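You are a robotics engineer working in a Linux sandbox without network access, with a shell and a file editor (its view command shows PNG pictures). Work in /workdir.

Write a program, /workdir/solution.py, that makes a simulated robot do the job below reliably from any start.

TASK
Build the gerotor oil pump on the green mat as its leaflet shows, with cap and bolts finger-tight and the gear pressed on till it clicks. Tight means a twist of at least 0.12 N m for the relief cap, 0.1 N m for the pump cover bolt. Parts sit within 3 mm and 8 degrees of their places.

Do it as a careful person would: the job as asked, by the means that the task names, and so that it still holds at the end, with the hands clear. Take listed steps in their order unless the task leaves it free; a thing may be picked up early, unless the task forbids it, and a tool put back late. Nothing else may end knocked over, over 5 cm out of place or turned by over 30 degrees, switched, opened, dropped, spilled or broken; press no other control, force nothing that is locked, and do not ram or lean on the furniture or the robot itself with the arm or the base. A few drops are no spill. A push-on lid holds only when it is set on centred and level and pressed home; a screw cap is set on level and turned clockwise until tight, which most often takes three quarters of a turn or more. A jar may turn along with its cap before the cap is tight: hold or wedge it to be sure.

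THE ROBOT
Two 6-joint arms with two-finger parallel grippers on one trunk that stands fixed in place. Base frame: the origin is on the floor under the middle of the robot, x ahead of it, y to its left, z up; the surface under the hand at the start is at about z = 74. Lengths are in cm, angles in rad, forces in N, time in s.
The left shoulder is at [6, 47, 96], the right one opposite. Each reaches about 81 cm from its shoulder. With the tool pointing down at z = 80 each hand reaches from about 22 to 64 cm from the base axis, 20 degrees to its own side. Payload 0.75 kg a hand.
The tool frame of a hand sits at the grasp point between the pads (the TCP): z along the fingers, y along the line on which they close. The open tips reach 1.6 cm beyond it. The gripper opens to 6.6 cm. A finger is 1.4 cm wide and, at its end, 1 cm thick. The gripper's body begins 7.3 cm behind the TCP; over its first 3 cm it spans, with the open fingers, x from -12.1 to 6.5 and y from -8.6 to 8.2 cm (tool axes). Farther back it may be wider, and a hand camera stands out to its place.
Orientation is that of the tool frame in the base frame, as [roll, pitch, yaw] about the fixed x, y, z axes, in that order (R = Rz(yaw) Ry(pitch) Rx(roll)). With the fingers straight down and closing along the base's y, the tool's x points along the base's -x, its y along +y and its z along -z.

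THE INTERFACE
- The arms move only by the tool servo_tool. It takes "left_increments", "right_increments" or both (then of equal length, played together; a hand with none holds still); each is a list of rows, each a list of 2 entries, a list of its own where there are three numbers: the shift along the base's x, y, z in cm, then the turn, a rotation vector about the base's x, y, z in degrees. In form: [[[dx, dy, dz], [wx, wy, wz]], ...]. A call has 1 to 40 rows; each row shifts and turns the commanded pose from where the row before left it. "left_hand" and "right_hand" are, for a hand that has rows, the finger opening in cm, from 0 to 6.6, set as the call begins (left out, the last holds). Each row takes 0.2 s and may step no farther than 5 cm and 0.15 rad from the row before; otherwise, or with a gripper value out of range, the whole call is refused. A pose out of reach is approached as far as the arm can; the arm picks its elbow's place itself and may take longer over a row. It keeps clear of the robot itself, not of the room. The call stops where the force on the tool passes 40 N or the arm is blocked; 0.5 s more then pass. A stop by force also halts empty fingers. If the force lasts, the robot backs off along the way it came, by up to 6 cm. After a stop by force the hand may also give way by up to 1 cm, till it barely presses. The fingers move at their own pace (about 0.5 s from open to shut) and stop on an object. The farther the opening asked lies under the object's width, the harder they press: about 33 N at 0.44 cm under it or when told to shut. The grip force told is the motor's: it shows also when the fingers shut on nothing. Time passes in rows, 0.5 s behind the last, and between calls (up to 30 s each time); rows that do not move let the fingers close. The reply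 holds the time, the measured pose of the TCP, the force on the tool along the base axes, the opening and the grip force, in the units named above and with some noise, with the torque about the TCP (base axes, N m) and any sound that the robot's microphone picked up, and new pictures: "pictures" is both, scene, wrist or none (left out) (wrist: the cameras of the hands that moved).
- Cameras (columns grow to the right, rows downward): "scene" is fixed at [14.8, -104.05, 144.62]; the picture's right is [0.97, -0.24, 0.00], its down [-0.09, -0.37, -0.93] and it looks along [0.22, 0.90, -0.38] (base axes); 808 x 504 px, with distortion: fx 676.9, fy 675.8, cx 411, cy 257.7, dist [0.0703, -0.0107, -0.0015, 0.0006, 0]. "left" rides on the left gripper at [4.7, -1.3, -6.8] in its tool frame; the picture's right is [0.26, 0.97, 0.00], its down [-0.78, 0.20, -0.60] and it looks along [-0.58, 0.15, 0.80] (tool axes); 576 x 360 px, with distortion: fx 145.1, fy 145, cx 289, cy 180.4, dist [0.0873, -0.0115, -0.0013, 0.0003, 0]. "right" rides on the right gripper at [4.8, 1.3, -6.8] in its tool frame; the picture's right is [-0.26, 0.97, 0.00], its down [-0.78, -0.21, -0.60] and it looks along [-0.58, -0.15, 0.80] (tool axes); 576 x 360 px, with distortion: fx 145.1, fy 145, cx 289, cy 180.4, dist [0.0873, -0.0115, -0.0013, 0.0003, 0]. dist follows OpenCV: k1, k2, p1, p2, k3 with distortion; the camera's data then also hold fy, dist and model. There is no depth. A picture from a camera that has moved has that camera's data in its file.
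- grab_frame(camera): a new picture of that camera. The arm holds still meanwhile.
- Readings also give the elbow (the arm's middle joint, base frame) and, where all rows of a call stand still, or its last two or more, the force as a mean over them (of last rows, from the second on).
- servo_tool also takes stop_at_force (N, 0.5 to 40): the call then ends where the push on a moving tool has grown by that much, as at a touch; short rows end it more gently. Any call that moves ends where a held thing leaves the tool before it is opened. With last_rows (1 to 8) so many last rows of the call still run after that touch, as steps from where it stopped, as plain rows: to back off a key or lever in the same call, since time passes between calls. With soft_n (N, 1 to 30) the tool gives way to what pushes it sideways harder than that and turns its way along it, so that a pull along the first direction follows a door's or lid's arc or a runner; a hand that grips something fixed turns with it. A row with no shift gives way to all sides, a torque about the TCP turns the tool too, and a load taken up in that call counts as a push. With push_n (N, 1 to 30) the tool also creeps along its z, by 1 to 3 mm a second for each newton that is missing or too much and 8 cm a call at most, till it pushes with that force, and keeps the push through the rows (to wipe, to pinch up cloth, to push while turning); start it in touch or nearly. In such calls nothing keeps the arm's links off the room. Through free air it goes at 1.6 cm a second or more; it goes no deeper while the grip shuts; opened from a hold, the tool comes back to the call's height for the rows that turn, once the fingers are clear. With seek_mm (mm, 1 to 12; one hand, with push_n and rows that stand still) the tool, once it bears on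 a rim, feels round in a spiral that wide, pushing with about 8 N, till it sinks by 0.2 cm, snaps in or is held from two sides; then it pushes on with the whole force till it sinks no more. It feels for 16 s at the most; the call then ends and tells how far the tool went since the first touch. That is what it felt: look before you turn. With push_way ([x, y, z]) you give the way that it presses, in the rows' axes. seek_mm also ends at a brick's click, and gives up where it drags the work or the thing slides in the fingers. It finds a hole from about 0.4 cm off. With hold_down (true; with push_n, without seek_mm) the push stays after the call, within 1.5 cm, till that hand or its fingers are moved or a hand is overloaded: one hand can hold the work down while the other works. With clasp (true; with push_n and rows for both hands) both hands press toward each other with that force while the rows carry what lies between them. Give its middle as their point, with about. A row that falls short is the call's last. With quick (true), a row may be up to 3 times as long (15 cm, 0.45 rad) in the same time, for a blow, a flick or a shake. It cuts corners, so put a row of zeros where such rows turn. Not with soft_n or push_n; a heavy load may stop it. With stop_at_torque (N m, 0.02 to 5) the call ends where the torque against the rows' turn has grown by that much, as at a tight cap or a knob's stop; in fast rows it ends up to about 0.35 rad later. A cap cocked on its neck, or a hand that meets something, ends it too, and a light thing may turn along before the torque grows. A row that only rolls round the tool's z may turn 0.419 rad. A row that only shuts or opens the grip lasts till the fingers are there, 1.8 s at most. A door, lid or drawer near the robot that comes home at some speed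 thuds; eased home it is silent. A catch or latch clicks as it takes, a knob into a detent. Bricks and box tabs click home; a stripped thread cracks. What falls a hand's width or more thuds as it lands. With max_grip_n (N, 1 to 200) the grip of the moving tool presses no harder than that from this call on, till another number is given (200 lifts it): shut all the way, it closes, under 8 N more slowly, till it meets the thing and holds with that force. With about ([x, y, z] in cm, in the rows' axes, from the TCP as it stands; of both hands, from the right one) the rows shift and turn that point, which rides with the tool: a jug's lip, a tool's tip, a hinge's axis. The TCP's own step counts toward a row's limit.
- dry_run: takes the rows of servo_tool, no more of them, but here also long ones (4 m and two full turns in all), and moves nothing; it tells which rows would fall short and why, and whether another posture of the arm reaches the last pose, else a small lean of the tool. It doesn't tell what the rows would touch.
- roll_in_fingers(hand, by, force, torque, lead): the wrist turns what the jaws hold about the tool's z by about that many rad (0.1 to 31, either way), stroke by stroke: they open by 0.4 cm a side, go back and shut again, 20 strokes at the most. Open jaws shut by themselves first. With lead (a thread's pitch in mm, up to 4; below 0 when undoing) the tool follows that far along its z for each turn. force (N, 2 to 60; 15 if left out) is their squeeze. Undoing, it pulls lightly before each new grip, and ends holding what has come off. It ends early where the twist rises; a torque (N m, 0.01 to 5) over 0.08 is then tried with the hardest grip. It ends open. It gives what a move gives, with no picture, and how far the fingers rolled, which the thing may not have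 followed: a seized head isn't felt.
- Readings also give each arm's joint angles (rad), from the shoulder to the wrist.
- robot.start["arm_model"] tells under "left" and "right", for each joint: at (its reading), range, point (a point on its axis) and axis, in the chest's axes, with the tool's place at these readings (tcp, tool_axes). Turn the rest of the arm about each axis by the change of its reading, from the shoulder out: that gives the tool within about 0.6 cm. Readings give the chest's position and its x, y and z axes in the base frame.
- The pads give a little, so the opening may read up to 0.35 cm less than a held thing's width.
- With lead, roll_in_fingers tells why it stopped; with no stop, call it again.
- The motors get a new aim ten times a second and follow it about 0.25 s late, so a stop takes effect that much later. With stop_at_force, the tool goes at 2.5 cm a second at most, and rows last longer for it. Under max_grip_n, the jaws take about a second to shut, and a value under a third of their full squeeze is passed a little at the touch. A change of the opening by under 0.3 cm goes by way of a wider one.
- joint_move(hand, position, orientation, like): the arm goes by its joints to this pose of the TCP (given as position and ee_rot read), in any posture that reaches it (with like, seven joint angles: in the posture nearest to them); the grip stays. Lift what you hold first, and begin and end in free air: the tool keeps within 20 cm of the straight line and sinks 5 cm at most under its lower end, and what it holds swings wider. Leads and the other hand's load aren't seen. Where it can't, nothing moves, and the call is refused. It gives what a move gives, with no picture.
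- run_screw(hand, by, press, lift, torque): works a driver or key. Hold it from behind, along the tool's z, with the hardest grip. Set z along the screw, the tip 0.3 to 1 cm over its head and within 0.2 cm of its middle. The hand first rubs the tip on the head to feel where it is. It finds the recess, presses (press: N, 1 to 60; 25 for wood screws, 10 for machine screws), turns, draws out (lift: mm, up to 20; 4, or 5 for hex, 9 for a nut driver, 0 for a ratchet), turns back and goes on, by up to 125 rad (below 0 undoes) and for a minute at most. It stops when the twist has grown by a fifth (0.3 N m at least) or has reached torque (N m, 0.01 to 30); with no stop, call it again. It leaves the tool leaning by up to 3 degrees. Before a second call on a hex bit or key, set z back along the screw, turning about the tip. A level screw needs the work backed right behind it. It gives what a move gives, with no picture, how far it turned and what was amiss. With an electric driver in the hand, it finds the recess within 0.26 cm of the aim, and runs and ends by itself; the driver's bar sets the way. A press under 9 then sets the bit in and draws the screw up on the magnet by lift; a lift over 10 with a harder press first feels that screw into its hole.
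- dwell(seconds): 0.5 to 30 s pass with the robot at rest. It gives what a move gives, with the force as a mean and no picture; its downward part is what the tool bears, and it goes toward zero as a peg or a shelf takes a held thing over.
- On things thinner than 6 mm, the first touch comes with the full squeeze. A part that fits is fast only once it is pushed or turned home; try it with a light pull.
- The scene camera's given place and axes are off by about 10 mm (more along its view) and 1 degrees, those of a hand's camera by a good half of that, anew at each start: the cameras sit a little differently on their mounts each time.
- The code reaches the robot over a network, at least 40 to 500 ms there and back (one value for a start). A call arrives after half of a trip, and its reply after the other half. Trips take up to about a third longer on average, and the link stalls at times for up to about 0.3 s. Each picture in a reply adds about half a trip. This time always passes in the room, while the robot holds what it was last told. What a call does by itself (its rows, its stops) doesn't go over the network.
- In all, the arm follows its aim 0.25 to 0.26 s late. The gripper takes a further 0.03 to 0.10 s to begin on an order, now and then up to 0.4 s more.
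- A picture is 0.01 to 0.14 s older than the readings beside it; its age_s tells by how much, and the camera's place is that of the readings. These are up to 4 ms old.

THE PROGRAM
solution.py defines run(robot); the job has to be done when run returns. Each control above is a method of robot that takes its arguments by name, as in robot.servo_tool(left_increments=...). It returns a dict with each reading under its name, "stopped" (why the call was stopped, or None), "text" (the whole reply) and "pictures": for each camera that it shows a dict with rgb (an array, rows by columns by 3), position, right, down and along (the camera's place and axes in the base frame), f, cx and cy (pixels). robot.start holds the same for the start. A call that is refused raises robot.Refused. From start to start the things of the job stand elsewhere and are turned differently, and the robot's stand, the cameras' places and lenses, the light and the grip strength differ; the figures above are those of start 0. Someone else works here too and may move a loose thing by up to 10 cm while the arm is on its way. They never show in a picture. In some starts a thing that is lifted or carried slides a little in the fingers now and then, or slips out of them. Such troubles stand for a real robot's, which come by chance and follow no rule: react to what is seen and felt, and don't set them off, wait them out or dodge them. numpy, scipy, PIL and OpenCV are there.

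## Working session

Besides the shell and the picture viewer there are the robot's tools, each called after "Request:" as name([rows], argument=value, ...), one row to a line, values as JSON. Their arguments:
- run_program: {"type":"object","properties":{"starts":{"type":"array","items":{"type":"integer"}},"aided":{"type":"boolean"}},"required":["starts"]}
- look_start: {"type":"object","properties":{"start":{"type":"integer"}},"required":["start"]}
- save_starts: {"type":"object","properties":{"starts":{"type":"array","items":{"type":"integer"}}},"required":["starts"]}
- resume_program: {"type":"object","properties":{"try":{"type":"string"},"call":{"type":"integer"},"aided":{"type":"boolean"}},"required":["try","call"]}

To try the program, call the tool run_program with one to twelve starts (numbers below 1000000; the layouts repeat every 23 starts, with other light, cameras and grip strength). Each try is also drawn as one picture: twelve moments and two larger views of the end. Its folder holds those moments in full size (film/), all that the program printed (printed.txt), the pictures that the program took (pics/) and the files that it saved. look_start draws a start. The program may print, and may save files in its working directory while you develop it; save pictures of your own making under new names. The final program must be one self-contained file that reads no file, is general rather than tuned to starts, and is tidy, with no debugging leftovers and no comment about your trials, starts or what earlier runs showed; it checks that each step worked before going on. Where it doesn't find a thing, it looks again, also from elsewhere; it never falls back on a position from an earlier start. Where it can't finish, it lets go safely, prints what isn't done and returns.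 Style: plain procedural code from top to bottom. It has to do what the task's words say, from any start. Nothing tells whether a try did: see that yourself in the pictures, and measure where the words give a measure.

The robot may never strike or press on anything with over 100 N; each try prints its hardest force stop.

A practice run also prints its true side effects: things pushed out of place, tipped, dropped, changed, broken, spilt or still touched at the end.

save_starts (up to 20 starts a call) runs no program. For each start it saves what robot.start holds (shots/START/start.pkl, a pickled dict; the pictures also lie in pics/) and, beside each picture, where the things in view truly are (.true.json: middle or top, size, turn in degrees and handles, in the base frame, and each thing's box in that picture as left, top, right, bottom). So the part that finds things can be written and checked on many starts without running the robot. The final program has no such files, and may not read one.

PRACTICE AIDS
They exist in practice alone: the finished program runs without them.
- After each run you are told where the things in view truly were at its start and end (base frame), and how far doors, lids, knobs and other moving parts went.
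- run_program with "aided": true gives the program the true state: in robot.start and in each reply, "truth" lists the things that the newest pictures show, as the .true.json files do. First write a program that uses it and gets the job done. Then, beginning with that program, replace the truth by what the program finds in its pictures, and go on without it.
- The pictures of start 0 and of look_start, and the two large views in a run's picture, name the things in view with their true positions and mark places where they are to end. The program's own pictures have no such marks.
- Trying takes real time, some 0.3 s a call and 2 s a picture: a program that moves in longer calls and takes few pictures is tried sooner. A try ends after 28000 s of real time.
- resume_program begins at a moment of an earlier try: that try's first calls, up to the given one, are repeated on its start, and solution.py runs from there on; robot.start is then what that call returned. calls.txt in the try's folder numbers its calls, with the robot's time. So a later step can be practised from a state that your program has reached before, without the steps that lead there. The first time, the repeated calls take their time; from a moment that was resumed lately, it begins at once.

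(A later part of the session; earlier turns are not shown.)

```bash
cd /workdir; cat src/s1_geom.py src/s2_shape.py src/s3_parts.py src/s4_fit.py
```

```text
import cv2
import numpy as np
from scipy.spatial import ConvexHull, cKDTree
from scipy.spatial.transform import Rotation

# ---------------------------------------------------------------- rigid motions (cm, rad)

UP = np.array([0.0, 0.0, 1.0])
LEVEL = np.eye(4)


def turn(vector):
    return Rotation.from_rotvec(np.asarray(vector, float)).as_matrix()


def turn_vector(matrix):
    return Rotation.from_matrix(matrix[:3, :3]).as_rotvec()


def frame(place=(0, 0, 0), axes=None):
    pose = np.eye(4)
    pose[:3, 3] = place
    if axes is not None:
        pose[:3, :3] = axes[:3, :3]
    return pose


def upright(x, y, z, yaw=0.0):
    return frame((x, y, z), turn(UP * yaw))


def inverse(pose):
    return frame(-pose[:3, :3].T @ pose[:3, 3], pose[:3, :3].T)


def carry(pose, points):
    return np.asarray(points, float) @ pose[:3, :3].T + pose[:3, 3]


def nudge(step):
    return frame(step[:3], turn(step[3:]))


def difference(pose, other):
    """The step (shift, turn), in the axes of pose, that leads from pose to other."""
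    step = inverse(pose) @ other
    return np.r_[step[:3, 3], turn_vector(step)]


def gap(pose, goal):
    """The shift and turn, in base axes, from a pose to a goal."""
    return np.r_[goal[:3, 3] - pose[:3, 3], turn_vector(goal[:3, :3] @ pose[:3, :3].T)]


def passed_on(pose):
    """The step of a pose, in its own axes, for each step of the frame that it is given in."""
    back = pose[:3, :3].T
    return np.block([[back, back @ np.cross(np.eye(3), pose[:3, 3]).T], [np.zeros((3, 3)), back]])


def yaw_of(pose):
    return np.arctan2(pose[1, 0] - pose[0, 1], pose[0, 0] + pose[1, 1])


def lean_of(pose):
    return np.arccos(np.clip(pose[2, 2], -1, 1))


def wrap(angle, period=2 * np.pi):
    return (angle + period / 2) % period - period / 2


def heading(angle):
    return np.array([np.cos(angle), np.sin(angle), 0.0])


def length(vector):
    return float(np.linalg.norm(vector))

# ---------------------------------------------------------------- shapes made of upright prisms

CELL = 0.025


def ring(radius, at=(0, 0), count=None):
    """An outline round a point; the radius is a number or a function of the angle."""
    count = count or (120 if callable(radius) else int(max(24, 30 * radius)))
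    angle = np.arange(count) * 2 * np.pi / count
    radius = radius(angle) if callable(radius) else radius
    return np.c_[radius * np.cos(angle), radius * np.sin(angle)] + at


def polygon(corners, spacing=0.15):
    corners = np.asarray(corners, float)
    return np.vstack([np.linspace(a, b, max(2, int(length(b - a) / spacing)), endpoint=False)
                      for a, b in zip(corners, np.roll(corners, -1, 0))])


def box(x0, x1, y0, y1, spacing=0.2):
    return polygon([(x0, y0), (x1, y0), (x1, y1), (x0, y1)], spacing)


def hexagon(flats):
    return polygon(ring(flats / np.sqrt(3), count=6), 0.1)


def filled(shape, points, layer="solid"):
    low, high = shape[layer]
    cell = np.rint((points[..., :2] - shape["corner"]) / CELL).astype(int)
    column = np.clip(cell[..., 0], 0, low.shape[1] - 1)
    row = np.clip(cell[..., 1], 0, low.shape[0] - 1)
    return (points[..., 2] > low[row, column]) & (points[..., 2] < high[row, column])


def make_shape(prisms):
    """Prisms are (outline, foot, top, kind). Kinds: solid, hole, and blank for a solid whose edges are not used."""
    outlines = np.vstack([prism[0] for prism in prisms])
    corner = outlines.min(0) - 0.2
    size = np.ceil((outlines.max(0) + 0.2 - corner) / CELL).astype(int)[::-1]
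    low, high = np.full(size, 99, np.float32), np.full(size, -99, np.float32)
    for outline, foot, top, kind in prisms:
        inside = np.zeros(size, np.uint8)
        cv2.fillPoly(inside, [np.rint((outline - corner) / CELL * 16).astype(np.int32)], 1, shift=4)
        inside = inside > 0
        if kind == "hole":
            high[inside] = np.minimum(high[inside], foot)
        else:
            low[inside], high[inside] = np.minimum(low[inside], foot), np.maximum(high[inside], top)
    kernel = np.ones((3, 3), np.uint8)
    shape = {"corner": corner, "solid": (low, high), "walls": [],
             "core": (cv2.dilate(low, kernel) + 0.02, cv2.erode(high, kernel) - 0.02),
             "bounds": np.array([[*corner, low.min()], [*(outlines.max(0) + 0.2), high.max()]])}
    edges = []
    for number, (outline, foot, top, kind) in enumerate(prisms):
        if kind == "blank":
            continue
        along = np.c_[np.roll(outline, -1, 0) - outline, np.zeros(len(outline))]
        middle = np.c_[outline, np.zeros(len(outline))] + along / 2
        along /= np.linalg.norm(along, axis=1, keepdims=True)
        outward = np.cross(along, UP) * (-1 if kind == "hole" else 1)
        shape["walls"].append((outline, outward, foot, top, number))
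        for level, height in enumerate((foot, top)):
            points = middle + UP * height
            count = sum(filled(shape, points + 0.06 * (a * outward + b * UP)).astype(int)
                        for a in (-1, 1) for b in (-1, 1))
            label = np.full(len(points), 3 * number + level)
            edges.append(np.c_[points, along, label, np.where(count == 1, 1.0, 0.25)][count % 2 == 1])
    shape["edges"] = np.vstack(edges)
    grid = np.meshgrid(*(np.arange(a + 0.05, b, 0.16) for a, b in shape["bounds"].T))
    grid = np.stack(grid, -1).reshape(-1, 3)
    shape["bulk"] = grid[filled(shape, grid)]
    return shape


def hidden_by(shape, points, eye):
    """Which points the shape hides from the eye; all in the shape's own frame."""
    ray = eye - points
    reach = np.linalg.norm(ray, axis=1, keepdims=True)
    ray = ray / reach + 1e-9
    near, far = (shape["bounds"][0] - points) / ray, (shape["bounds"][1] - points) / ray
    first = np.maximum(np.minimum(near, far).max(1), 0.08)
    last = np.minimum(np.maximum(near, far).min(1), reach[:, 0])
    hidden = np.zeros(len(points), bool)
    cross = last > first
    if cross.any():
        steps = first[cross, None] + (last - first)[cross, None] * np.linspace(0, 1, 45) ** 1.5
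        hidden[cross] = filled(shape, points[cross, None] + ray[cross, None] * steps[..., None], "core").any(1)
    return hidden


def edges_seen(shape, eye):
    """Rows of point, direction, label and weight for the edges that an eye in the shape's frame sees."""
    edges = [shape["edges"]]
    for outline, outward, foot, top, number in shape["walls"]:
        facing = ((eye[:2] - (outline + np.roll(outline, -1, 0)) / 2) * outward[:, :2]).sum(1) > 0
        before = np.roll(outward, 1, 0)
        contour = facing != np.roll(facing, 1)
        crease = facing & ((outward * before).sum(1) < 0.7)
        heights = np.arange(foot + 0.1, top - 0.05, 0.12)
        for index in np.flatnonzero(contour | crease):
            points = np.c_[np.tile(outline[index], (len(heights), 1)), heights]
            out = outward[index] + before[index]
            out *= 0.06 / max(length(out), 1e-6)
            points = points[filled(shape, points - out) & ~filled(shape, points + out)]
            rest = [0, 0, 1, 3 * number + 2, 1.0 if contour[index] else 0.25]
            edges.append(np.c_[points, np.tile(rest, (len(points), 1))])
    edges = np.vstack(edges)
    return edges[~hidden_by(shape, edges[:, :3], eye)]



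def visible_edges(members, screens, eye):
    """The edges that an eye sees of a group of shapes, with other shapes in the way. Each shape comes with its pose."""
    found = []
    for number, (shape, pose) in enumerate(members):
        edges = edges_seen(shape, carry(inverse(pose), eye))
        edges = np.c_[carry(pose, edges[:, :3]), edges[:, 3:6] @ pose[:3, :3].T, edges[:, 6] + 100 * number, edges[:, 7]]
        for screen, place in members[:number] + members[number + 1:] + screens:
            back = inverse(place)
            edges = edges[~hidden_by(screen, carry(back, edges[:, :3]), carry(back, eye))]
        found.append(edges)
    return np.vstack(found)
# ---------------------------------------------------------------- the kit and the gripper

MAT = 74.0
BODY_TOP, POCKET_FLOOR, ECCENTRIC = 2.76, 1.38, 0.29
TOWER, TOWER_TOP, NECK_TOP = (0.0, 5.83), 3.15, 4.1
EAR, PLATE, BOSS_TOP, SHAFT_TOP, RACK_TOP = 4.9, 0.62, 2.0, 5.5, 2.0


def outer_teeth(angle):
    angle = wrap(angle, 2 * np.pi / 5)
    chord = 0.82 ** 2 - (2.36 * np.sin(angle)) ** 2
    return np.minimum(2.2, np.where(chord > 0, 2.36 * np.cos(angle) - np.sqrt(np.abs(chord)), 9))


def ears(radius, foot, top, kind):
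    return [(ring(radius, (side * EAR, 0), 36), foot, top, kind) for side in (-1, 1)]


def port(angle):
    return box(3.5, 5.5, -0.8, 0.8) @ turn(UP * angle)[:2, :2].T, 0.3, 1.9, "blank"


SHAPES = {kind: make_shape(prisms) for kind, prisms in {
    "body": [(ring(4.0), 0, BODY_TOP, "solid"), *ears(1.12, 0, BODY_TOP, "solid"),
             (box(-4.6, 4.6, -0.8, 0.8), 0, BODY_TOP, "blank"), (box(-0.7, 0.7, 3.5, 5.5), 0, 1.8, "blank"),
             port(-np.pi / 3), port(-2 * np.pi / 3),
             (ring(1.3, TOWER), 0, TOWER_TOP, "solid"), (ring(0.91, TOWER, 36), TOWER_TOP, NECK_TOP, "solid"),
             (ring(0.675, TOWER, 30), 1, NECK_TOP, "hole"),
             (ring(2.865, (ECCENTRIC, 0)), POCKET_FLOOR, BODY_TOP, "hole"),
             (ring(0.635, count=30), -0.1, POCKET_FLOOR, "hole"), *ears(0.45, 0.5, BODY_TOP, "hole")],
    "outer rotor": [(ring(2.75), 0, 1.4, "solid"), (ring(outer_teeth), -0.1, 1.4, "hole")],
    "inner rotor": [(ring(0.6), -1.1, 0, "solid"), (ring(lambda a: 1.5 + 0.31 * np.cos(4 * a), count=80), 0, 1.38, "solid"),
                    (ring(0.6), 1.38, 3.6, "solid"), (ring(0.49), 3.6, SHAFT_TOP, "solid")],
    "plunger": [(ring(0.59), 0, 1.55, "solid")],
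    "spring": [(ring(0.55), 0, 2.35, "solid")],
    "cap": [(hexagon(2.17), 0, 1.9, "solid")],
    "cover": [(ring(3.99), 0, PLATE, "solid"), *ears(1.12, 0, PLATE, "solid"),
              (box(-4.6, 4.6, -0.7, 0.7), 0, PLATE, "blank"), (ring(1.38), PLATE, BOSS_TOP, "solid"),
              (ring(0.66), -0.1, BOSS_TOP, "hole"), *ears(0.46, -0.1, PLATE, "hole")],
    "bolt": [(ring(0.4), -1.5, 0, "solid"), (ring(0.85, count=30), 0, 0.18, "solid"), (hexagon(1.3), 0.18, 1.1, "solid")],
    "gear": [(ring(lambda a: 2.14 + 0.17 * np.clip(1.3 * np.cos(24 * a), -1, 1), count=192), 0, 0.95, "solid"),
             (ring(1.09), 0.95, 1.77, "solid"), (ring(0.57), -0.1, 1.77, "hole")],
    "rack": [(box(-2.85, 23.0, -1.6, 1.6, 0.3), 0, RACK_TOP, "solid")],
}.items()}
THINGS = ["body", "cover", "outer rotor", "gear", "rack", "cap", "inner rotor", "bolt 1", "bolt 2", "plunger", "spring"]
# Where the parts stand in the rack, and where they end on the body, in the order of the leaflet.
RACK_HOLES = {"inner rotor": upright(0, 0, RACK_TOP, 0.44), "bolt 1": upright(8.1, 0, RACK_TOP, np.pi / 6),
              "bolt 2": upright(13.6, 0, RACK_TOP, np.pi / 6), "spring": upright(19.6, 0, 0.9)}
SEATS = {"outer rotor": (ECCENTRIC, 0, POCKET_FLOOR), "inner rotor": (0, 0, POCKET_FLOOR), "plunger": (*TOWER, 0.6),
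         "spring": (*TOWER, 2.2), "cap": (*TOWER, 3.15), "cover": (0, 0, BODY_TOP), "bolt 1": (-EAR, 0, BODY_TOP + PLATE),
         "bolt 2": (EAR, 0, BODY_TOP + PLATE), "gear": (0, 0, POCKET_FLOOR + 3.55)}

TIP = np.array([0.19, 0.0, 1.67])
# Cuts through a finger in the tool's frame: z, x from and to, y from and to (outward from the opening).
FINGER = [(1.67, -0.3, 0.67, 0.0, 0.22), (-1.33, -1.36, 1.29, 0.15, 1.48), (-4.2, -2.4, 1.9, 0.2, 4.2)]
FINGER_EDGES = [((0.48, 0.0, 1.67), (-0.1, 0.0, 1.67)), ((-0.371, 0.02, 1.46), (-1.567, 0.341, -1.93)),
                ((0.716, 0.305, 1.46), (1.166, 1.23, -0.73))]


def kind_of(name):
    return name.rstrip(" 12")


def shape_of(name):
    return SHAPES[kind_of(name)]


def finger_solids(opening):
    """The corners of four convex pieces that make up the two fingers."""
    return [np.array([(x, side * (opening / 2 + y), z) for z, x0, x1, y0, y1 in cuts for x in (x0, x1) for y in (y0, y1)])
            for side in (-1, 1) for cuts in zip(FINGER, FINGER[1:])]


def finger_outline(opening):
    """The fingers' edges against the background, and the way out at each point."""
    edges, outward = [], []
    for side in (-1, 1):
        for label, (ends, way) in enumerate(zip(FINGER_EDGES, ((0, 0, 1), (0, -1, 0), (0, 1, 0)))):
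            a, b = (np.array(ends) + (0, opening / 2, 0)) * (1, side, 1)
            points = np.linspace(a, b, int(length(b - a) / 0.1))
            edges.append(np.c_[points, np.tile([*(b - a) / length(b - a), label + 5 * side, 1.0], (len(points), 1))])
            outward.append(np.tile(np.multiply(way, (1, side, 1)), (len(points), 1)))
    return np.vstack(edges), np.vstack(outward)


def gripper_boxes(opening):
    """Boxes (x, y and z, each from and to) round the gripper in the tool's frame."""
    fingers = [(-x, x, opening / 2, opening / 2 + y, z0, z1)
               for x, y, z0, z1 in ((0.8, 0.9, 0.3, 1.67), (1.35, 1.5, -1.4, 0.3), (2.0, 2.6, -3.5, -1.4), (2.5, 3.6, -7.3, -3.5))]
    return np.array(fingers + [(x0, x1, -y1, -y0, z0, z1) for x0, x1, y0, y1, z0, z1 in fingers]
                    + [(-2.8, 2.8, -8.7, 8.7, -11, -7.2), (2.8, 7.0, -2.8, 2.8, -9.5, -6.5),
                       (-12.3, -2.8, -3, 3, -16, -9.5), (-3.2, 3.2, -3.5, 3.5, -22, -11)]).reshape(-1, 3, 2)
# ---------------------------------------------------------------- pictures and edge fitting


def make_view(picture):
    axes = np.array([picture["right"], picture["down"], picture["along"]], float).T
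    return {"tone": cv2.GaussianBlur(np.asarray(picture["rgb"], np.float32), (0, 0), 0.5),
            "told": frame(picture["position"], turn(turn_vector(axes))),
            "focus": np.array([picture["f"], picture.get("fy", picture["f"])]),
            "centre": np.array([picture["cx"], picture["cy"]]),
            "lens": np.asarray(picture.get("dist", np.zeros(5)), float), "fingers": []}


def project(view, points):
    """Pixels of points that are given in the camera's frame; far outside for what the lens can't see."""
    depth = np.maximum(points[..., 2], 1e-3)
    x, y = points[..., 0] / depth, points[..., 1] / depth
    k1, k2, p1, p2, k3 = view["lens"]
    square = np.minimum(x * x + y * y, 5.0)
    gain = 1 + square * (k1 + square * (k2 + square * k3))
    bent = np.stack([x * gain + 2 * p1 * x * y + p2 * (square + 2 * np.minimum(x * x, 5)),
                     y * gain + 2 * p2 * x * y + p1 * (square + 2 * np.minimum(y * y, 5))], -1)
    return np.clip(bent * view["focus"] + view["centre"], -5000, 5000)


def sample(image, pixels, mode=cv2.INTER_CUBIC):
    flat = pixels.reshape(-1, 2).astype(np.float32)
    count = len(flat)
    flat = np.vstack([flat, np.zeros((256 - count % 256, 2), np.float32)]).reshape(-1, 256, 2)
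    values = cv2.remap(image, flat, None, mode, borderMode=cv2.BORDER_REPLICATE)
    return values.reshape(-1, *image.shape[2:])[:count].reshape(*pixels.shape[:-1], *image.shape[2:])


def in_sight(view, points, pixels):
    """Which points of the camera's frame lie within the picture and not behind a finger."""
    rows, columns = view["tone"].shape[:2]
    seen = (pixels > 3).all(-1) & (pixels[..., 0] < columns - 4) & (pixels[..., 1] < rows - 4)
    for planes in view["fingers"]:
        slope = points @ planes[:, :3].T + 1e-9
        cut = (0.1 - planes[:, 3]) / slope
        seen &= np.where(slope < 0, cut, 0).max(-1) > np.minimum(np.where(slope > 0, cut, 1).min(-1), 1)
    return seen


def outline_in(view, pose, edges):
    """Where the picture shows a thing's edges, for a pose of it in the camera's frame."""
    points = carry(pose, edges[:, :3])
    pixels = project(view, points)
    along = project(view, carry(pose, edges[:, :3] + 0.02 * edges[:, 3:6])) - pixels
    stretch = np.linalg.norm(along, axis=1)
    keep = in_sight(view, points, pixels) & (stretch > 0.2 * np.median(np.r_[stretch, 1e-3]))
    edges, pixels, along = edges[keep], pixels[keep], along[keep] / stretch[keep, None]
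    normal = np.c_[along[:, 1], -along[:, 0]]
    weight = edges[:, 7].copy()
    if len(edges) > 1:
        a, b = cKDTree(pixels).query_pairs(2.6, output_type="ndarray").T
        same = edges[a, 6] == edges[b, 6]
        weight /= np.maximum(1, (1 + np.bincount(np.r_[a[same], b[same]], minlength=len(edges))) / 3.5)
        apart = np.abs(((pixels[a] - pixels[b]) * normal[a]).sum(1))
        crowded = ~same & (np.abs((normal[a] * normal[b]).sum(1)) > 0.8) & (apart > 0.35)
        weight[np.unique(np.r_[a[crowded], b[crowded]])] *= 0.2
    return {"points": edges[:, :3], "pixels": pixels, "normal": normal, "weight": weight}


def edge_offsets(view, pixels, normal, reach):
    """How far along each normal the most likely edge lies, and how clear it is (0 to 1)."""
    offsets = np.arange(-reach - 1, reach + 1.01, 0.5)
    colour = sample(view["tone"], pixels[:, None] + normal[:, None] * offsets[None, :, None])
    slope = np.linalg.norm(colour[:, 2:] - colour[:, :-2], axis=2)
    offsets = offsets[2:-2]
    left, middle, right = slope[:, :-2], slope[:, 1:-1], slope[:, 2:]
    floor = 6 + 0.05 * colour.mean((1, 2))[:, None]
    clear = middle ** 2 / (middle ** 2 + floor ** 2) * (middle >= left) * (middle > right)
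    best = (clear * middle ** 0.4 * np.exp(-0.7 * (offsets / reach) ** 2)).argmax(1)
    pick = np.arange(len(pixels)), best
    bend = np.minimum(left[pick] - 2 * middle[pick] + right[pick], -1e-6)
    return offsets[best] + 0.5 * np.clip(0.5 * (left[pick] - right[pick]) / bend, -0.5, 0.5), clear[pick]


def edge_rates(view, pose, points, normal):
    """How the edges move along their normals for each of the six steps of the thing in its own frame."""
    pixels = project(view, carry(pose, points))
    moves = [np.tile(axis, (len(points), 1)) for axis in np.eye(3)] + [np.cross(axis, points) for axis in np.eye(3)]
    return np.stack([((project(view, carry(pose, points + 1e-4 * move)) - pixels) * normal).sum(1) * 1e4
                     for move in moves], 1)


def fit_pose(view, pose, edges, stiffness, prior, reaches=(3, 2.5, 2, 1.5, 1.5)):
    """Fits a thing's pose in the camera to the picture's edges; the stiffness ties it to the prior pose.
    Neighbouring edge points err alike, so a long outline counts for less than its number of points."""
    fit = {"pose": pose, "score": 0.0, "count": 0.0, "strain": 0.0}
    for reach in reaches:
        seen = outline_in(view, pose, edges)
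        count = float(seen["weight"].sum())
        if count < 3:
            return dict(fit, score=0.0)
        offset, clear = edge_offsets(view, seen["pixels"], seen["normal"], reach)
        rates = edge_rates(view, pose, seen["points"], seen["normal"])
        away, step = difference(prior, pose), np.zeros(6)
        worth = seen["weight"] * clear * 12 / np.sqrt(count + 9)
        for softness in (reach, reach / 2, reach / 4, reach / 4):
            weight = worth / (1 + ((offset - rates @ step) / softness) ** 2)
            information = rates.T @ (rates * weight[:, None])
            step = np.linalg.solve(information + stiffness, rates.T @ (weight * offset) - stiffness @ away)
        pose = pose @ nudge(step)
        match = clear * np.exp(-0.5 * ((offset - rates @ step) / 0.6) ** 2)
        fit = {"pose": pose, "score": float(np.average(match, weights=seen["weight"])), "count": count,
               "information": information, "strain": float((away + step) @ stiffness @ (away + step))}
    return fit


def edge_map(image, blur):
    """For each pixel, the two parts of its edge direction doubled, each scaled by how clear the edge is."""
    across, down = (cv2.Sobel(image, cv2.CV_32F, a, 1 - a, ksize=3, scale=0.125) for a in (1, 0))
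    xx, yy, xy = (across * across).sum(2), (down * down).sum(2), (across * down).sum(2)
    size = xx + yy + (5 + 0.04 * image.mean(2)) ** 2
    return cv2.GaussianBlur(np.dstack([(xx - yy) / size, 2 * xy / size]), (0, 0), blur)


def doubled(normal):
    return np.c_[normal[:, 0] ** 2 - normal[:, 1] ** 2, 2 * normal[:, 0] * normal[:, 1]]


def best_shifts(view, seen, reach, count):
    """The shifts in pixels, within the reach, that lay an outline best on the picture's edges."""
    if "edges" not in view:
        view["edges"] = edge_map(view["tone"], 0.9)
    padded = np.pad(view["edges"], ((reach, reach), (reach, reach), (0, 0)))
    total = np.zeros((2 * reach + 1, 2 * reach + 1), np.float32)
    ways = (doubled(seen["normal"]) * seen["weight"][:, None]).astype(np.float32)
    for (column, row), way in zip(np.rint(seen["pixels"]).astype(int), ways):
        total += padded[row:row + 2 * reach + 1, column:column + 2 * reach + 1] @ way
    rows, columns = np.nonzero(total == cv2.dilate(total, np.ones((5, 5), np.uint8)))
    return [np.array([columns[i], rows[i]]) - reach for i in np.argsort(-total[rows, columns])[:count]]


def search_pose(view, prior, edges, spread, farthest):
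    """The best fit of a thing that is expected at a pose in the camera, give or take a covariance."""
    stiffness = np.linalg.inv(spread)
    seen = outline_in(view, prior, edges)
    if seen["weight"].sum() < 3:
        return {"pose": prior, "score": 0.0, "count": 0.0, "strain": 0.0, "reach": 0}
    axes = np.repeat(np.eye(2), len(seen["points"]), axis=0)
    rates = edge_rates(view, prior, np.vstack([seen["points"]] * 2), axes)
    weighted = rates * np.tile(seen["weight"], 2)[:, None] / seen["weight"].sum()
    reach = int(np.clip(3 * np.sqrt(((rates @ spread) * weighted).sum() / 2), 2, farthest))
    fits = []
    for shift in best_shifts(view, seen, reach, 1 + (reach > 3) + 2 * (reach > 12)):
        step = np.linalg.solve(weighted.T @ rates + stiffness / 5, weighted.T @ (axes @ shift))
        fits.append(fit_pose(view, prior @ nudge(step), edges, stiffness, prior))
    return dict(max(fits, key=lambda fit: fit["score"] - 0.004 * fit["strain"]), reach=reach)


def find_mount(pictures, told, opening):
    """The camera's true pose on its gripper, from the fingers' outline in pictures with different backgrounds."""
    view = make_view(dict(pictures[0], rgb=np.max([picture["rgb"] for picture in pictures], axis=0)))
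    outline, outward = finger_outline(opening)
    light = cv2.GaussianBlur(np.clip(view["tone"].max(2), 45, 95), (0, 0), 1.5)
    steps = np.stack(np.meshgrid(*(np.arange(-span, span + 0.01, 0.15) for span in (1.5, 1.5, 2.4))), -1).reshape(-1, 1, 3)
    outside, inside = (sample(light, project(view, carry(inverse(told), outline[::2, :3] + side * outward[::2] - steps)),
                              cv2.INTER_LINEAR).mean(1) for side in (0.15, -0.15))
    start = frame(steps[np.argmax(outside - inside), 0]) @ told
    stiffness = passed_on(start).T @ np.diag(1 / np.square([0.5, 0.5, 0.5, 0.007, 0.007, 0.007])) @ passed_on(start)
    fit = fit_pose(view, inverse(start), outline, stiffness, inverse(start), reaches=(4, 3, 3, 2, 1.5, 1.5))
    return inverse(fit["pose"]), fit["score"]
```

```bash
cd /workdir; cat src/s5_world.py src/s6_move.py
```

```text
# ---------------------------------------------------------------- what the robot believes
# One Kalman filter holds the errors of the joint readings, the play of each arm and the pose of every thing.
# Each node has six entries in it. A thing's parent is the room (None), a hand or the pump body.

HANDS = ("left", "right")
JOINTS = [0, 1, 3, 4, 5, 6]
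NODES = [hand + part for hand in HANDS for part in (" joints", " play", "")] + THINGS
PLAY = np.array([0.12, 0.12, 0.1, 0.005, 0.005, 0.005])
BAND = np.array([0.002, 0.02, 0.0075, 0.0025, 0.0042, 0.0025])
world = {}


def slot(name):
    return slice(6 * NODES.index(name), 6 * NODES.index(name) + 6)


def known(name):
    return name in world["pose"]


def make_chain(start, hand):
    """The arm's joints. Those that count the other way round in a mirrored arm get a sign, so both arms read alike."""
    model = start["arm_model"][hand]
    chest = frame(start["chest position"], np.array(start["chest axes"], float).T)
    axes = np.array(model["axis"], float)[JOINTS] @ chest[:3, :3].T
    signs = np.where([1, 0, 0, 1, 0, 1], -np.sign(axes[0, 2]), 1)
    tool = turn(turn_vector(np.array(model["tool_axes"], float).T))
    return {"at": np.array(model["at"], float)[JOINTS] * signs, "range": np.array(model["range"], float)[JOINTS],
            "signs": signs, "axes": axes * (signs / np.linalg.norm(axes, axis=1))[:, None],
            "points": carry(chest, np.array(model["point"], float)[JOINTS]), "tool": chest @ frame(model["tcp"], tool)}


def forward(chain, joints):
    """The tool's pose, and its shift and turn in base axes for a step of each joint."""
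    turns = Rotation.from_rotvec(chain["axes"] * (joints - chain["at"])[:, None]).as_matrix()
    pose, points, axes = np.eye(4), [], []
    for point, axis, matrix in zip(chain["points"], chain["axes"], turns):
        points.append(carry(pose, point))
        axes.append(pose[:3, :3] @ axis)
        pose = pose @ frame(point - matrix @ point, matrix)
    pose = pose @ chain["tool"]
    return pose, np.vstack([np.cross(axes, pose[:3, 3] - points).T, np.transpose(axes)])


def solve_joints(chain, goal, joints):
    """The joint angles near the given ones that reach the goal, or None."""
    scale = np.array([1, 1, 1, 20, 20, 20])
    for _ in range(25):
        pose, rates = forward(chain, joints)
        miss, rates = gap(pose, goal) * scale, rates * scale[:, None]
        if length(miss) < 0.002:
            return joints
        step = np.linalg.solve(rates.T @ rates + 0.02 * np.eye(6), rates.T @ miss)
        joints = joints + step / max(1, np.abs(step).max() / 0.4)
    return None


def read_pose(reply, hand):
    return frame(reply[hand + "_position"], Rotation.from_euler("xyz", reply[hand + "_ee_rot"]).as_matrix())


def set_node(name, parent, pose, spread):
    """Gives a node a new pose that owes nothing to what was believed before."""
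    world["parent"][name], world["pose"][name] = parent, pose
    world["spread"][slot(name), :] = world["spread"][:, slot(name)] = 0
    doubt(name, spread)


def stand(name, pose, spread, lean=0.002):
    """Like set_node, for a thing that rests on the mat: it is free to shift and turn only on the level."""
    set_node(name, None, pose, np.zeros(6))
    doubt(name, [spread[0], spread[0], 0.02 + lean, lean, lean, spread[1]], LEVEL)


def doubt(name, spread, axes=None):
    """The node may have shifted and turned by so much, in its own axes or in those of a pose in the room."""
    turned = np.eye(6) if axes is None else np.kron(np.eye(2), where(name)[:3, :3].T @ axes[:3, :3])
    world["spread"][slot(name), slot(name)] += turned @ np.diag(np.square(spread)) @ turned.T


def doubt_arm(hand):
    """Drops all certainty about an arm's errors, and keeps only the best guess at those of its joints."""
    world["spread"][slot(hand + " joints"), :] = world["spread"][:, slot(hand + " joints")] = 0
    doubt(hand + " joints", np.radians([2.5, 1.5, 2.5, 6, 3, 4]))
    set_node(hand + " play", hand + " joints", np.eye(4), PLAY)
    set_node(hand, hand + " play", np.eye(4), [0.15, 0.1, 0.3, 0.005, 0.007, 0.005])


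def start_world(robot):
    world.clear()
    world.update(robot=robot, parent={}, pose={}, spread=np.zeros((6 * len(NODES),) * 2), walls=np.zeros((0, 3)),
                 working=None, heard="")
    for hand in HANDS:
        told = inverse(read_pose(robot.start, hand)) @ make_view(robot.start["pictures"][hand])["told"]
        world[hand] = {"chain": make_chain(robot.start, hand), "mount": told, "error": np.zeros(6), "sag": np.zeros(6),
                       "band": BAND, "aim": None}
        doubt_arm(hand)
    take_readings(robot.start)


def take_readings(reply):
    """Notes where the motors stand. The farther an arm has gone, the less is known of its play."""
    for hand in HANDS:
        arm = world[hand]
        pose, arm["angles"] = read_pose(reply, hand), reply[hand + "_joint angles"]
        rough = np.array(arm["angles"])[JOINTS] * arm["chain"]["signs"]
        joints = solve_joints(arm["chain"], pose, rough)
        keep = np.exp(-length(gap(arm.get("read", pose), pose) * [1, 1, 1, 10, 10, 10]) / 10)
        arm.update(read=pose, joints=rough if joints is None else joints, opening=reply[hand + "_gripper_width"])
        name = hand + " play"
        world["pose"][name] = nudge(keep * difference(np.eye(4), world["pose"][name]))
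        world["spread"][slot(name), :] *= keep
        world["spread"][:, slot(name)] *= keep
        doubt(name, PLAY * np.sqrt(1 - keep ** 2))


def locate(name):
    """A node's pose in the room, and its step in its own axes for each entry of the filter."""
    rates = np.zeros((6, len(world["spread"])))
    if name is None:
        return np.eye(4), rates
    if name.endswith("joints"):
        arm = world[name.split()[0]]
        pose, turned = forward(arm["chain"], arm["joints"] + arm["error"])
        rates[:, slot(name)] = np.kron(np.eye(2), pose[:3, :3].T) @ turned
        return pose, rates
    base, rates = locate(world["parent"][name])
    rates = passed_on(world["pose"][name]) @ rates
    rates[:, slot(name)] += np.eye(6)
    return base @ world["pose"][name], rates


def where(name):
    return locate(name)[0]


def relate(base, name):
    """Like locate, but as seen from another node."""
    (origin, origin_rates), (pose, rates) = locate(base), locate(name)
    pose = inverse(origin) @ pose
    return pose, rates - passed_on(pose) @ origin_rates


def attach(name, parent):
    """From now on the thing moves with this parent."""
    pose, rates = relate(parent, name)
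    change = np.eye(len(world["spread"]))
    change[slot(name)] = rates
    world["spread"] = change @ world["spread"] @ change.T
    world["parent"][name], world["pose"][name] = parent, pose


def displace(name, step):
    """Moves a node by a known step in its own frame."""
    change = np.eye(len(world["spread"]))
    change[slot(name), slot(name)] = passed_on(step)
    world["spread"] = change @ world["spread"] @ change.T
    world["pose"][name] = world["pose"][name] @ step


def learn(rates, step, information):
    """Takes in a measurement that has moved the entries picked by the rates by this step."""
    shared = world["spread"] @ rates.T
    before = np.linalg.inv(rates @ shared)
    gain = shared @ before
    spread = world["spread"] - gain @ shared.T + gain @ np.linalg.inv(before + information) @ gain.T
    world["spread"] = (spread + spread.T) / 2
    change = gain @ step
    for hand in HANDS:
        world[hand]["error"] = world[hand]["error"] + change[slot(hand + " joints")]
    for name in world["pose"]:
        world["pose"][name] = world["pose"][name] @ nudge(change[slot(name)])


def hand_view(hand, picture):
    view = make_view(picture)
    back = inverse(world[hand]["mount"])
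    solids = finger_solids(world[hand]["opening"])
    fingers = [ConvexHull(carry(back, solid)).equations for solid in solids]
    return dict(view, hand=hand, joints=world[hand]["joints"], back=back, fingers=fingers)


def children_of(parent):
    return [name for name in THINGS if known(name) and world["parent"][name] == parent]


def edges_of(view, name):
    """The edges that the camera should see of a thing and of all that it carries, in the thing's own frame."""
    group, back = [name] + children_of(name), inverse(where(name))
    eye = (back @ where(view["hand"]) @ inverse(view["back"]))[:3, 3]
    others = [(shape_of(other), back @ where(other)) for other in THINGS if other not in group and known(other)]
    screens = [(shape, place) for shape, place in others if length(np.cross(place[:3, 3], eye)) / length(eye)
               < np.abs(shape["bounds"]).max() + np.abs(shape_of(name)["bounds"]).max()]
    return visible_edges([(shape_of(member), back @ where(member)) for member in group], screens, eye)


def prominence(view, name):
    """A measure of how much a picture should show of a thing."""
    points = carry(view["back"] @ relate(view["hand"], name)[0], shape_of(name)["edges"][::5, :3])
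    return in_sight(view, points, project(view, points)) @ (1 / np.linalg.norm(points, axis=1))


def match(view, name, farthest=45):
    """Fits a thing to the picture, within so many pixels of where it is believed to be."""
    pose, rates = relate(view["hand"], name)
    pose = view["back"] @ pose
    edges = edges_of(view, name) if prominence(view, name) else np.zeros((0, 8))
    fit = search_pose(view, pose, edges, rates @ world["spread"] @ rates.T, farthest)
    return dict(fit, rates=rates, step=difference(pose, fit["pose"]))


def measure(view, name, farthest=45):
    """Whether the picture shows the thing where it is believed to be; if so, the belief is corrected.
    The wider the search and the less there is to see, the better the fit has to be."""
    fit = match(view, name, farthest)
    good = fit["score"] > 0.42 + np.clip(0.7 * (fit["reach"] - 3) / (fit["count"] + 1), 0, 0.3) and fit["strain"] < 30
    if good:
        learn(fit["rates"], fit["step"], fit["information"])
    return good
# ---------------------------------------------------------------- moving an arm
# A joint follows its aim only outside a dead band. Its sag is the middle of that band, its slack the aim's place in it.

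DOWN = np.diag([-1.0, 1.0, -1.0])
STIFFNESS = np.array([4300, 21000, 45000, 2000, 3700, 1900])
ROLL = np.eye(6)[5]
WIDE, WRIST, ARM = 6.6, 20.0, 60.6


def aim_here(hand):
    """Commands the arm to where it stands. At the start and after a stop, that is the only way to know its aim."""
    arm = world[hand]
    arm["aim"], angles = arm["joints"], Rotation.from_matrix(arm["read"][:3, :3]).as_euler("xyz")
    take_readings(world["robot"].joint_move(hand=hand, position=arm["read"][:3, 3].tolist(), orientation=angles.tolist(),
                                            like=list(arm["angles"])))


def rows_along(chain, path):
    """(row, joints) for steps along a path of joint angles, none longer than a row may be."""
    rows = []
    for start, end in zip(path, path[1:]):
        step = gap(forward(chain, start)[0], forward(chain, end)[0]).round(9)
        if length(step[:3]) > 4.8 or length(step[3:]) > (0.145 if (end - start)[:5].any() else 0.4):
            rows += rows_along(chain, [start, (start + end) / 2, end])
        else:
            rows.append(([step[:3].tolist(), np.degrees(step[3:]).tolist()], end))
    return rows


def drive(hand, path, opening=None, **options):
    """Leads the joints' aim along a path, one row for each of its points."""
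    arm = world[hand]
    rows = rows_along(arm["chain"], [arm["aim"], *path])
    if opening is not None:
        options[hand + "_hand"] = float(np.clip(opening, 0, WIDE))
    for first in range(0, len(rows), 40):
        increments, aims = zip(*rows[first:first + 40])
        reply = world["robot"].servo_tool(**{hand + "_increments": list(increments)}, **options)
        take_readings(reply)
        arm["aim"], world["heard"] = aims[-1], world["heard"] + str(reply.get("heard") or "")
        if reply["stopped"]:
            aim_here(hand)
        for name in children_of(hand):
            if arm["opening"] < 0.5 or "left the tool" in (reply["stopped"] or ""):
                stand(name, upright(*where(name)[:2, 3], MAT, yaw_of(where(name))), (1.0, 0.2))
                raise RuntimeError(f"the {name} slipped out of the fingers")
        if reply["stopped"]:
            break
    return reply


def pause(hand, rows=1, opening=None, **options):
    return drive(hand, [world[hand]["aim"]] * rows, opening, **options)


def slack_of(hand):
    return world[hand]["aim"] - world[hand]["joints"] - world[hand]["sag"]


def tool_pose(tips, facing, tilt=0.0):
    """The tool with its fingertips at a point, its camera looking along a heading and its fingers tilted that way."""
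    return frame(tips, turn(UP * facing) @ turn((0, -tilt, 0)) @ DOWN) @ frame(-TIP)


def facing_of(tool):
    return np.arctan2(-tool[0, 1], tool[1, 1])


def from_shoulder(hand, point):
    """How far a point lies from the shoulder, level, and along which heading."""
    x, y = point[:2] - world[hand]["chain"]["points"][1, :2]
    return np.hypot(x, y), np.arctan2(y, x)


def postures(hand, tools):
    """For any number of tool poses: how far the wrist is from the shoulder, and the rough joint angles, elbow up."""
    across, ahead = tools[..., :3, 1], tools[..., :3, 2]
    wrist = tools[..., :3, 3] - WRIST * ahead - world[hand]["chain"]["points"][1]
    stretch = np.linalg.norm(wrist, axis=-1)
    bearing, rise = np.arctan2(wrist[..., 1], wrist[..., 0]), np.arcsin(wrist[..., 2] / stretch)
    bend = np.arccos(np.minimum(stretch / ARM, 1))
    forearm = np.stack([np.cos(bend - rise) * np.cos(bearing), np.cos(bend - rise) * np.sin(bearing), np.sin(rise - bend)], -1)
    side = np.stack([-np.sin(bearing), np.cos(bearing), 0 * bearing], -1)
    hinge = np.cross(forearm, ahead)
    return stretch, np.stack([-bearing, np.pi / 2 - 0.2 - rise - bend, 2 * bend + 0.2,
                              np.arctan2(-(side * ahead).sum(-1), (side * hinge).sum(-1)),
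                              np.arccos(np.clip((forearm * ahead).sum(-1), -1, 1)),
                              np.arctan2((np.cross(hinge, ahead) * across).sum(-1), (hinge * across).sum(-1))], -1)


def joints_for(hand, goal):
    """The readings at which the tool truly stands at the goal, or None if the arm can't get there."""
    arm = world[hand]
    goal = goal @ inverse(world["pose"][hand + " play"] @ world["pose"][hand])
    joints = solve_joints(arm["chain"], goal, postures(hand, goal)[1] + [0, -0.02, 0.04, 0, 0, 0])
    if joints is None:
        return None
    joints = joints - arm["error"]
    low, high = arm["chain"]["range"].T
    return joints if (joints > low + 0.08).all() and (joints < high - 0.01).all() else None


def turn_joints(hand, change, pace=2.5, free=True, **options):
    """Turns the joints by so much, taking up their slack first. A move in free air shows where their bands end."""
    arm = world[hand]
    start, way = arm["joints"], np.sign(change) * (np.abs(change) > 1e-4)
    first = arm["aim"] + way * np.maximum(0, 0.9 * arm["band"] - way * slack_of(hand))
    poses = [forward(arm["chain"], first + change * share)[0] for share in np.linspace(0, 1, 7)]
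    steps = np.array([gap(pose, after) for pose, after in zip(poses, poses[1:])])
    count = int(6 * max(np.linalg.norm(steps[:, :3], axis=1).max() / pace, np.linalg.norm(steps[:, 3:], axis=1).max() / 0.1)) + 1
    reply = drive(hand, [first + change * row / count for row in range(int(count < 4), count + 1)], **options)
    if reply["stopped"]:
        raise RuntimeError(f"the {hand} arm was stopped: {reply['stopped']}")
    if free:
        moved, slack, band = way * (arm["joints"] - start), slack_of(hand), arm["band"]
        trust = np.clip(moved / 0.05, 0.4, 1) * (moved > 0.004)
        surprise = slack - np.clip(slack + trust * (way * band - slack), -band, band)
        if np.abs(change).max() < 0.08:
            arm["band"] = np.clip(band + way * surprise / 2, 0.85 * BAND, 1.45 * BAND)
        arm["sag"] = arm["sag"] + surprise - way * (arm["band"] - band)
    return reply


def move(hand, goal, **options):
    joints = joints_for(hand, goal)
    if joints is None:
        raise RuntimeError(f"the {hand} arm can't reach a pose")
    return turn_joints(hand, joints - world[hand]["joints"], **options)


def miss_of(hand, goal, point=TIP):
    """The shift that a point of the tool lacks, and the turn that the tool lacks, to a goal."""
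    return gap(where(hand) @ frame(point), goal @ frame(point))


def rates_at(hand, point=TIP):
    """The shift of a point of the tool, and the tool's turn, for a step of each joint."""
    pose, rates = forward(world[hand]["chain"], world[hand]["joints"] + world[hand]["error"])
    rates[:3] += np.cross(rates[3:].T, pose[:3, :3] @ point).T
    return rates


def joint_steps(hand, step, allowed, point, sticky):
    """The joints' change for a step of a point of the tool. Sticky joints are left alone where the others can do."""
    step, rates = step / allowed, rates_at(hand, point) / allowed[:, None]
    change = np.linalg.solve(rates.T @ rates + np.eye(6), rates.T @ step)
    for joint in sticky:
        others = rates * (np.arange(6) != joint)
        without = np.linalg.solve(others.T @ others + np.eye(6), others.T @ step)
        if length(others @ without - step) < 0.75:
            rates, change = others, without
    return change


def settle(hand, goal, point=TIP, tolerance=0.06, level=0.3, tries=5):
    """Creeps up on a goal in free air until a point of the tool is within the tolerance of its place sideways.
    The shoulder, which sticks the most, always comes from above."""
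    allowed = np.array([tolerance, tolerance, level, 0.022, 0.022, tolerance / 6])
    for _ in range(tries):
        miss = miss_of(hand, goal, point)
        if max(length(miss[:2]) / tolerance, np.abs(miss / allowed).max()) < 1:
            return
        change = joint_steps(hand, miss, allowed, point, (1, 2, 5, 3, 0))
        if change[1] < -1e-4:
            turn_joints(hand, change + np.array([0, -0.025, 0, 0, 0.025, 0]))
            move(hand, goal, pace=0.6)
        else:
            turn_joints(hand, 0.85 * change)


def pressure(hand):
    """With how many newtons the hand presses down, by how far its aim lies beyond the dead bands."""
    rates, slack, band = rates_at(hand)[2], slack_of(hand), world[hand]["band"]
    return -rates @ (slack - np.clip(slack, -band, band)) / (rates ** 2 / STIFFNESS).sum()


def pressing_aim(hand, force):
    """The aim at which the hand, where it stands, presses straight down with this force."""
    arm, rates = world[hand], rates_at(hand)[2]
    return arm["joints"] + arm["sag"] - force * rates / STIFFNESS - np.sign(force * rates) * arm["band"] * (np.abs(rates) > 12)


def press(hand, force):
    return drive(hand, np.linspace(world[hand]["aim"], pressing_aim(hand, force), 3 + int(force / 4))[1:])


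def lower(hand, goal, point=TIP, force=4.0):
    """Goes down to a goal in short steps, or till it presses with this force. Tells how far it stays above the goal."""
    for _ in range(20):
        miss = miss_of(hand, goal, point)
        if miss[2] > -0.12 or pressure(hand) > force:
            break
        step = np.r_[0.8 * miss[:2], max(0.75 * miss[2], -0.5), 0.5 * miss[3:5], 0.7 * miss[5]]
        change = joint_steps(hand, step, np.array([0.04, 0.04, 0.08, 0.015, 0.015, 0.01]), point, (2, 5, 3, 0))
        turn_joints(hand, change, pace=0.3, free=False)
    return -miss_of(hand, goal, point)[2]
```

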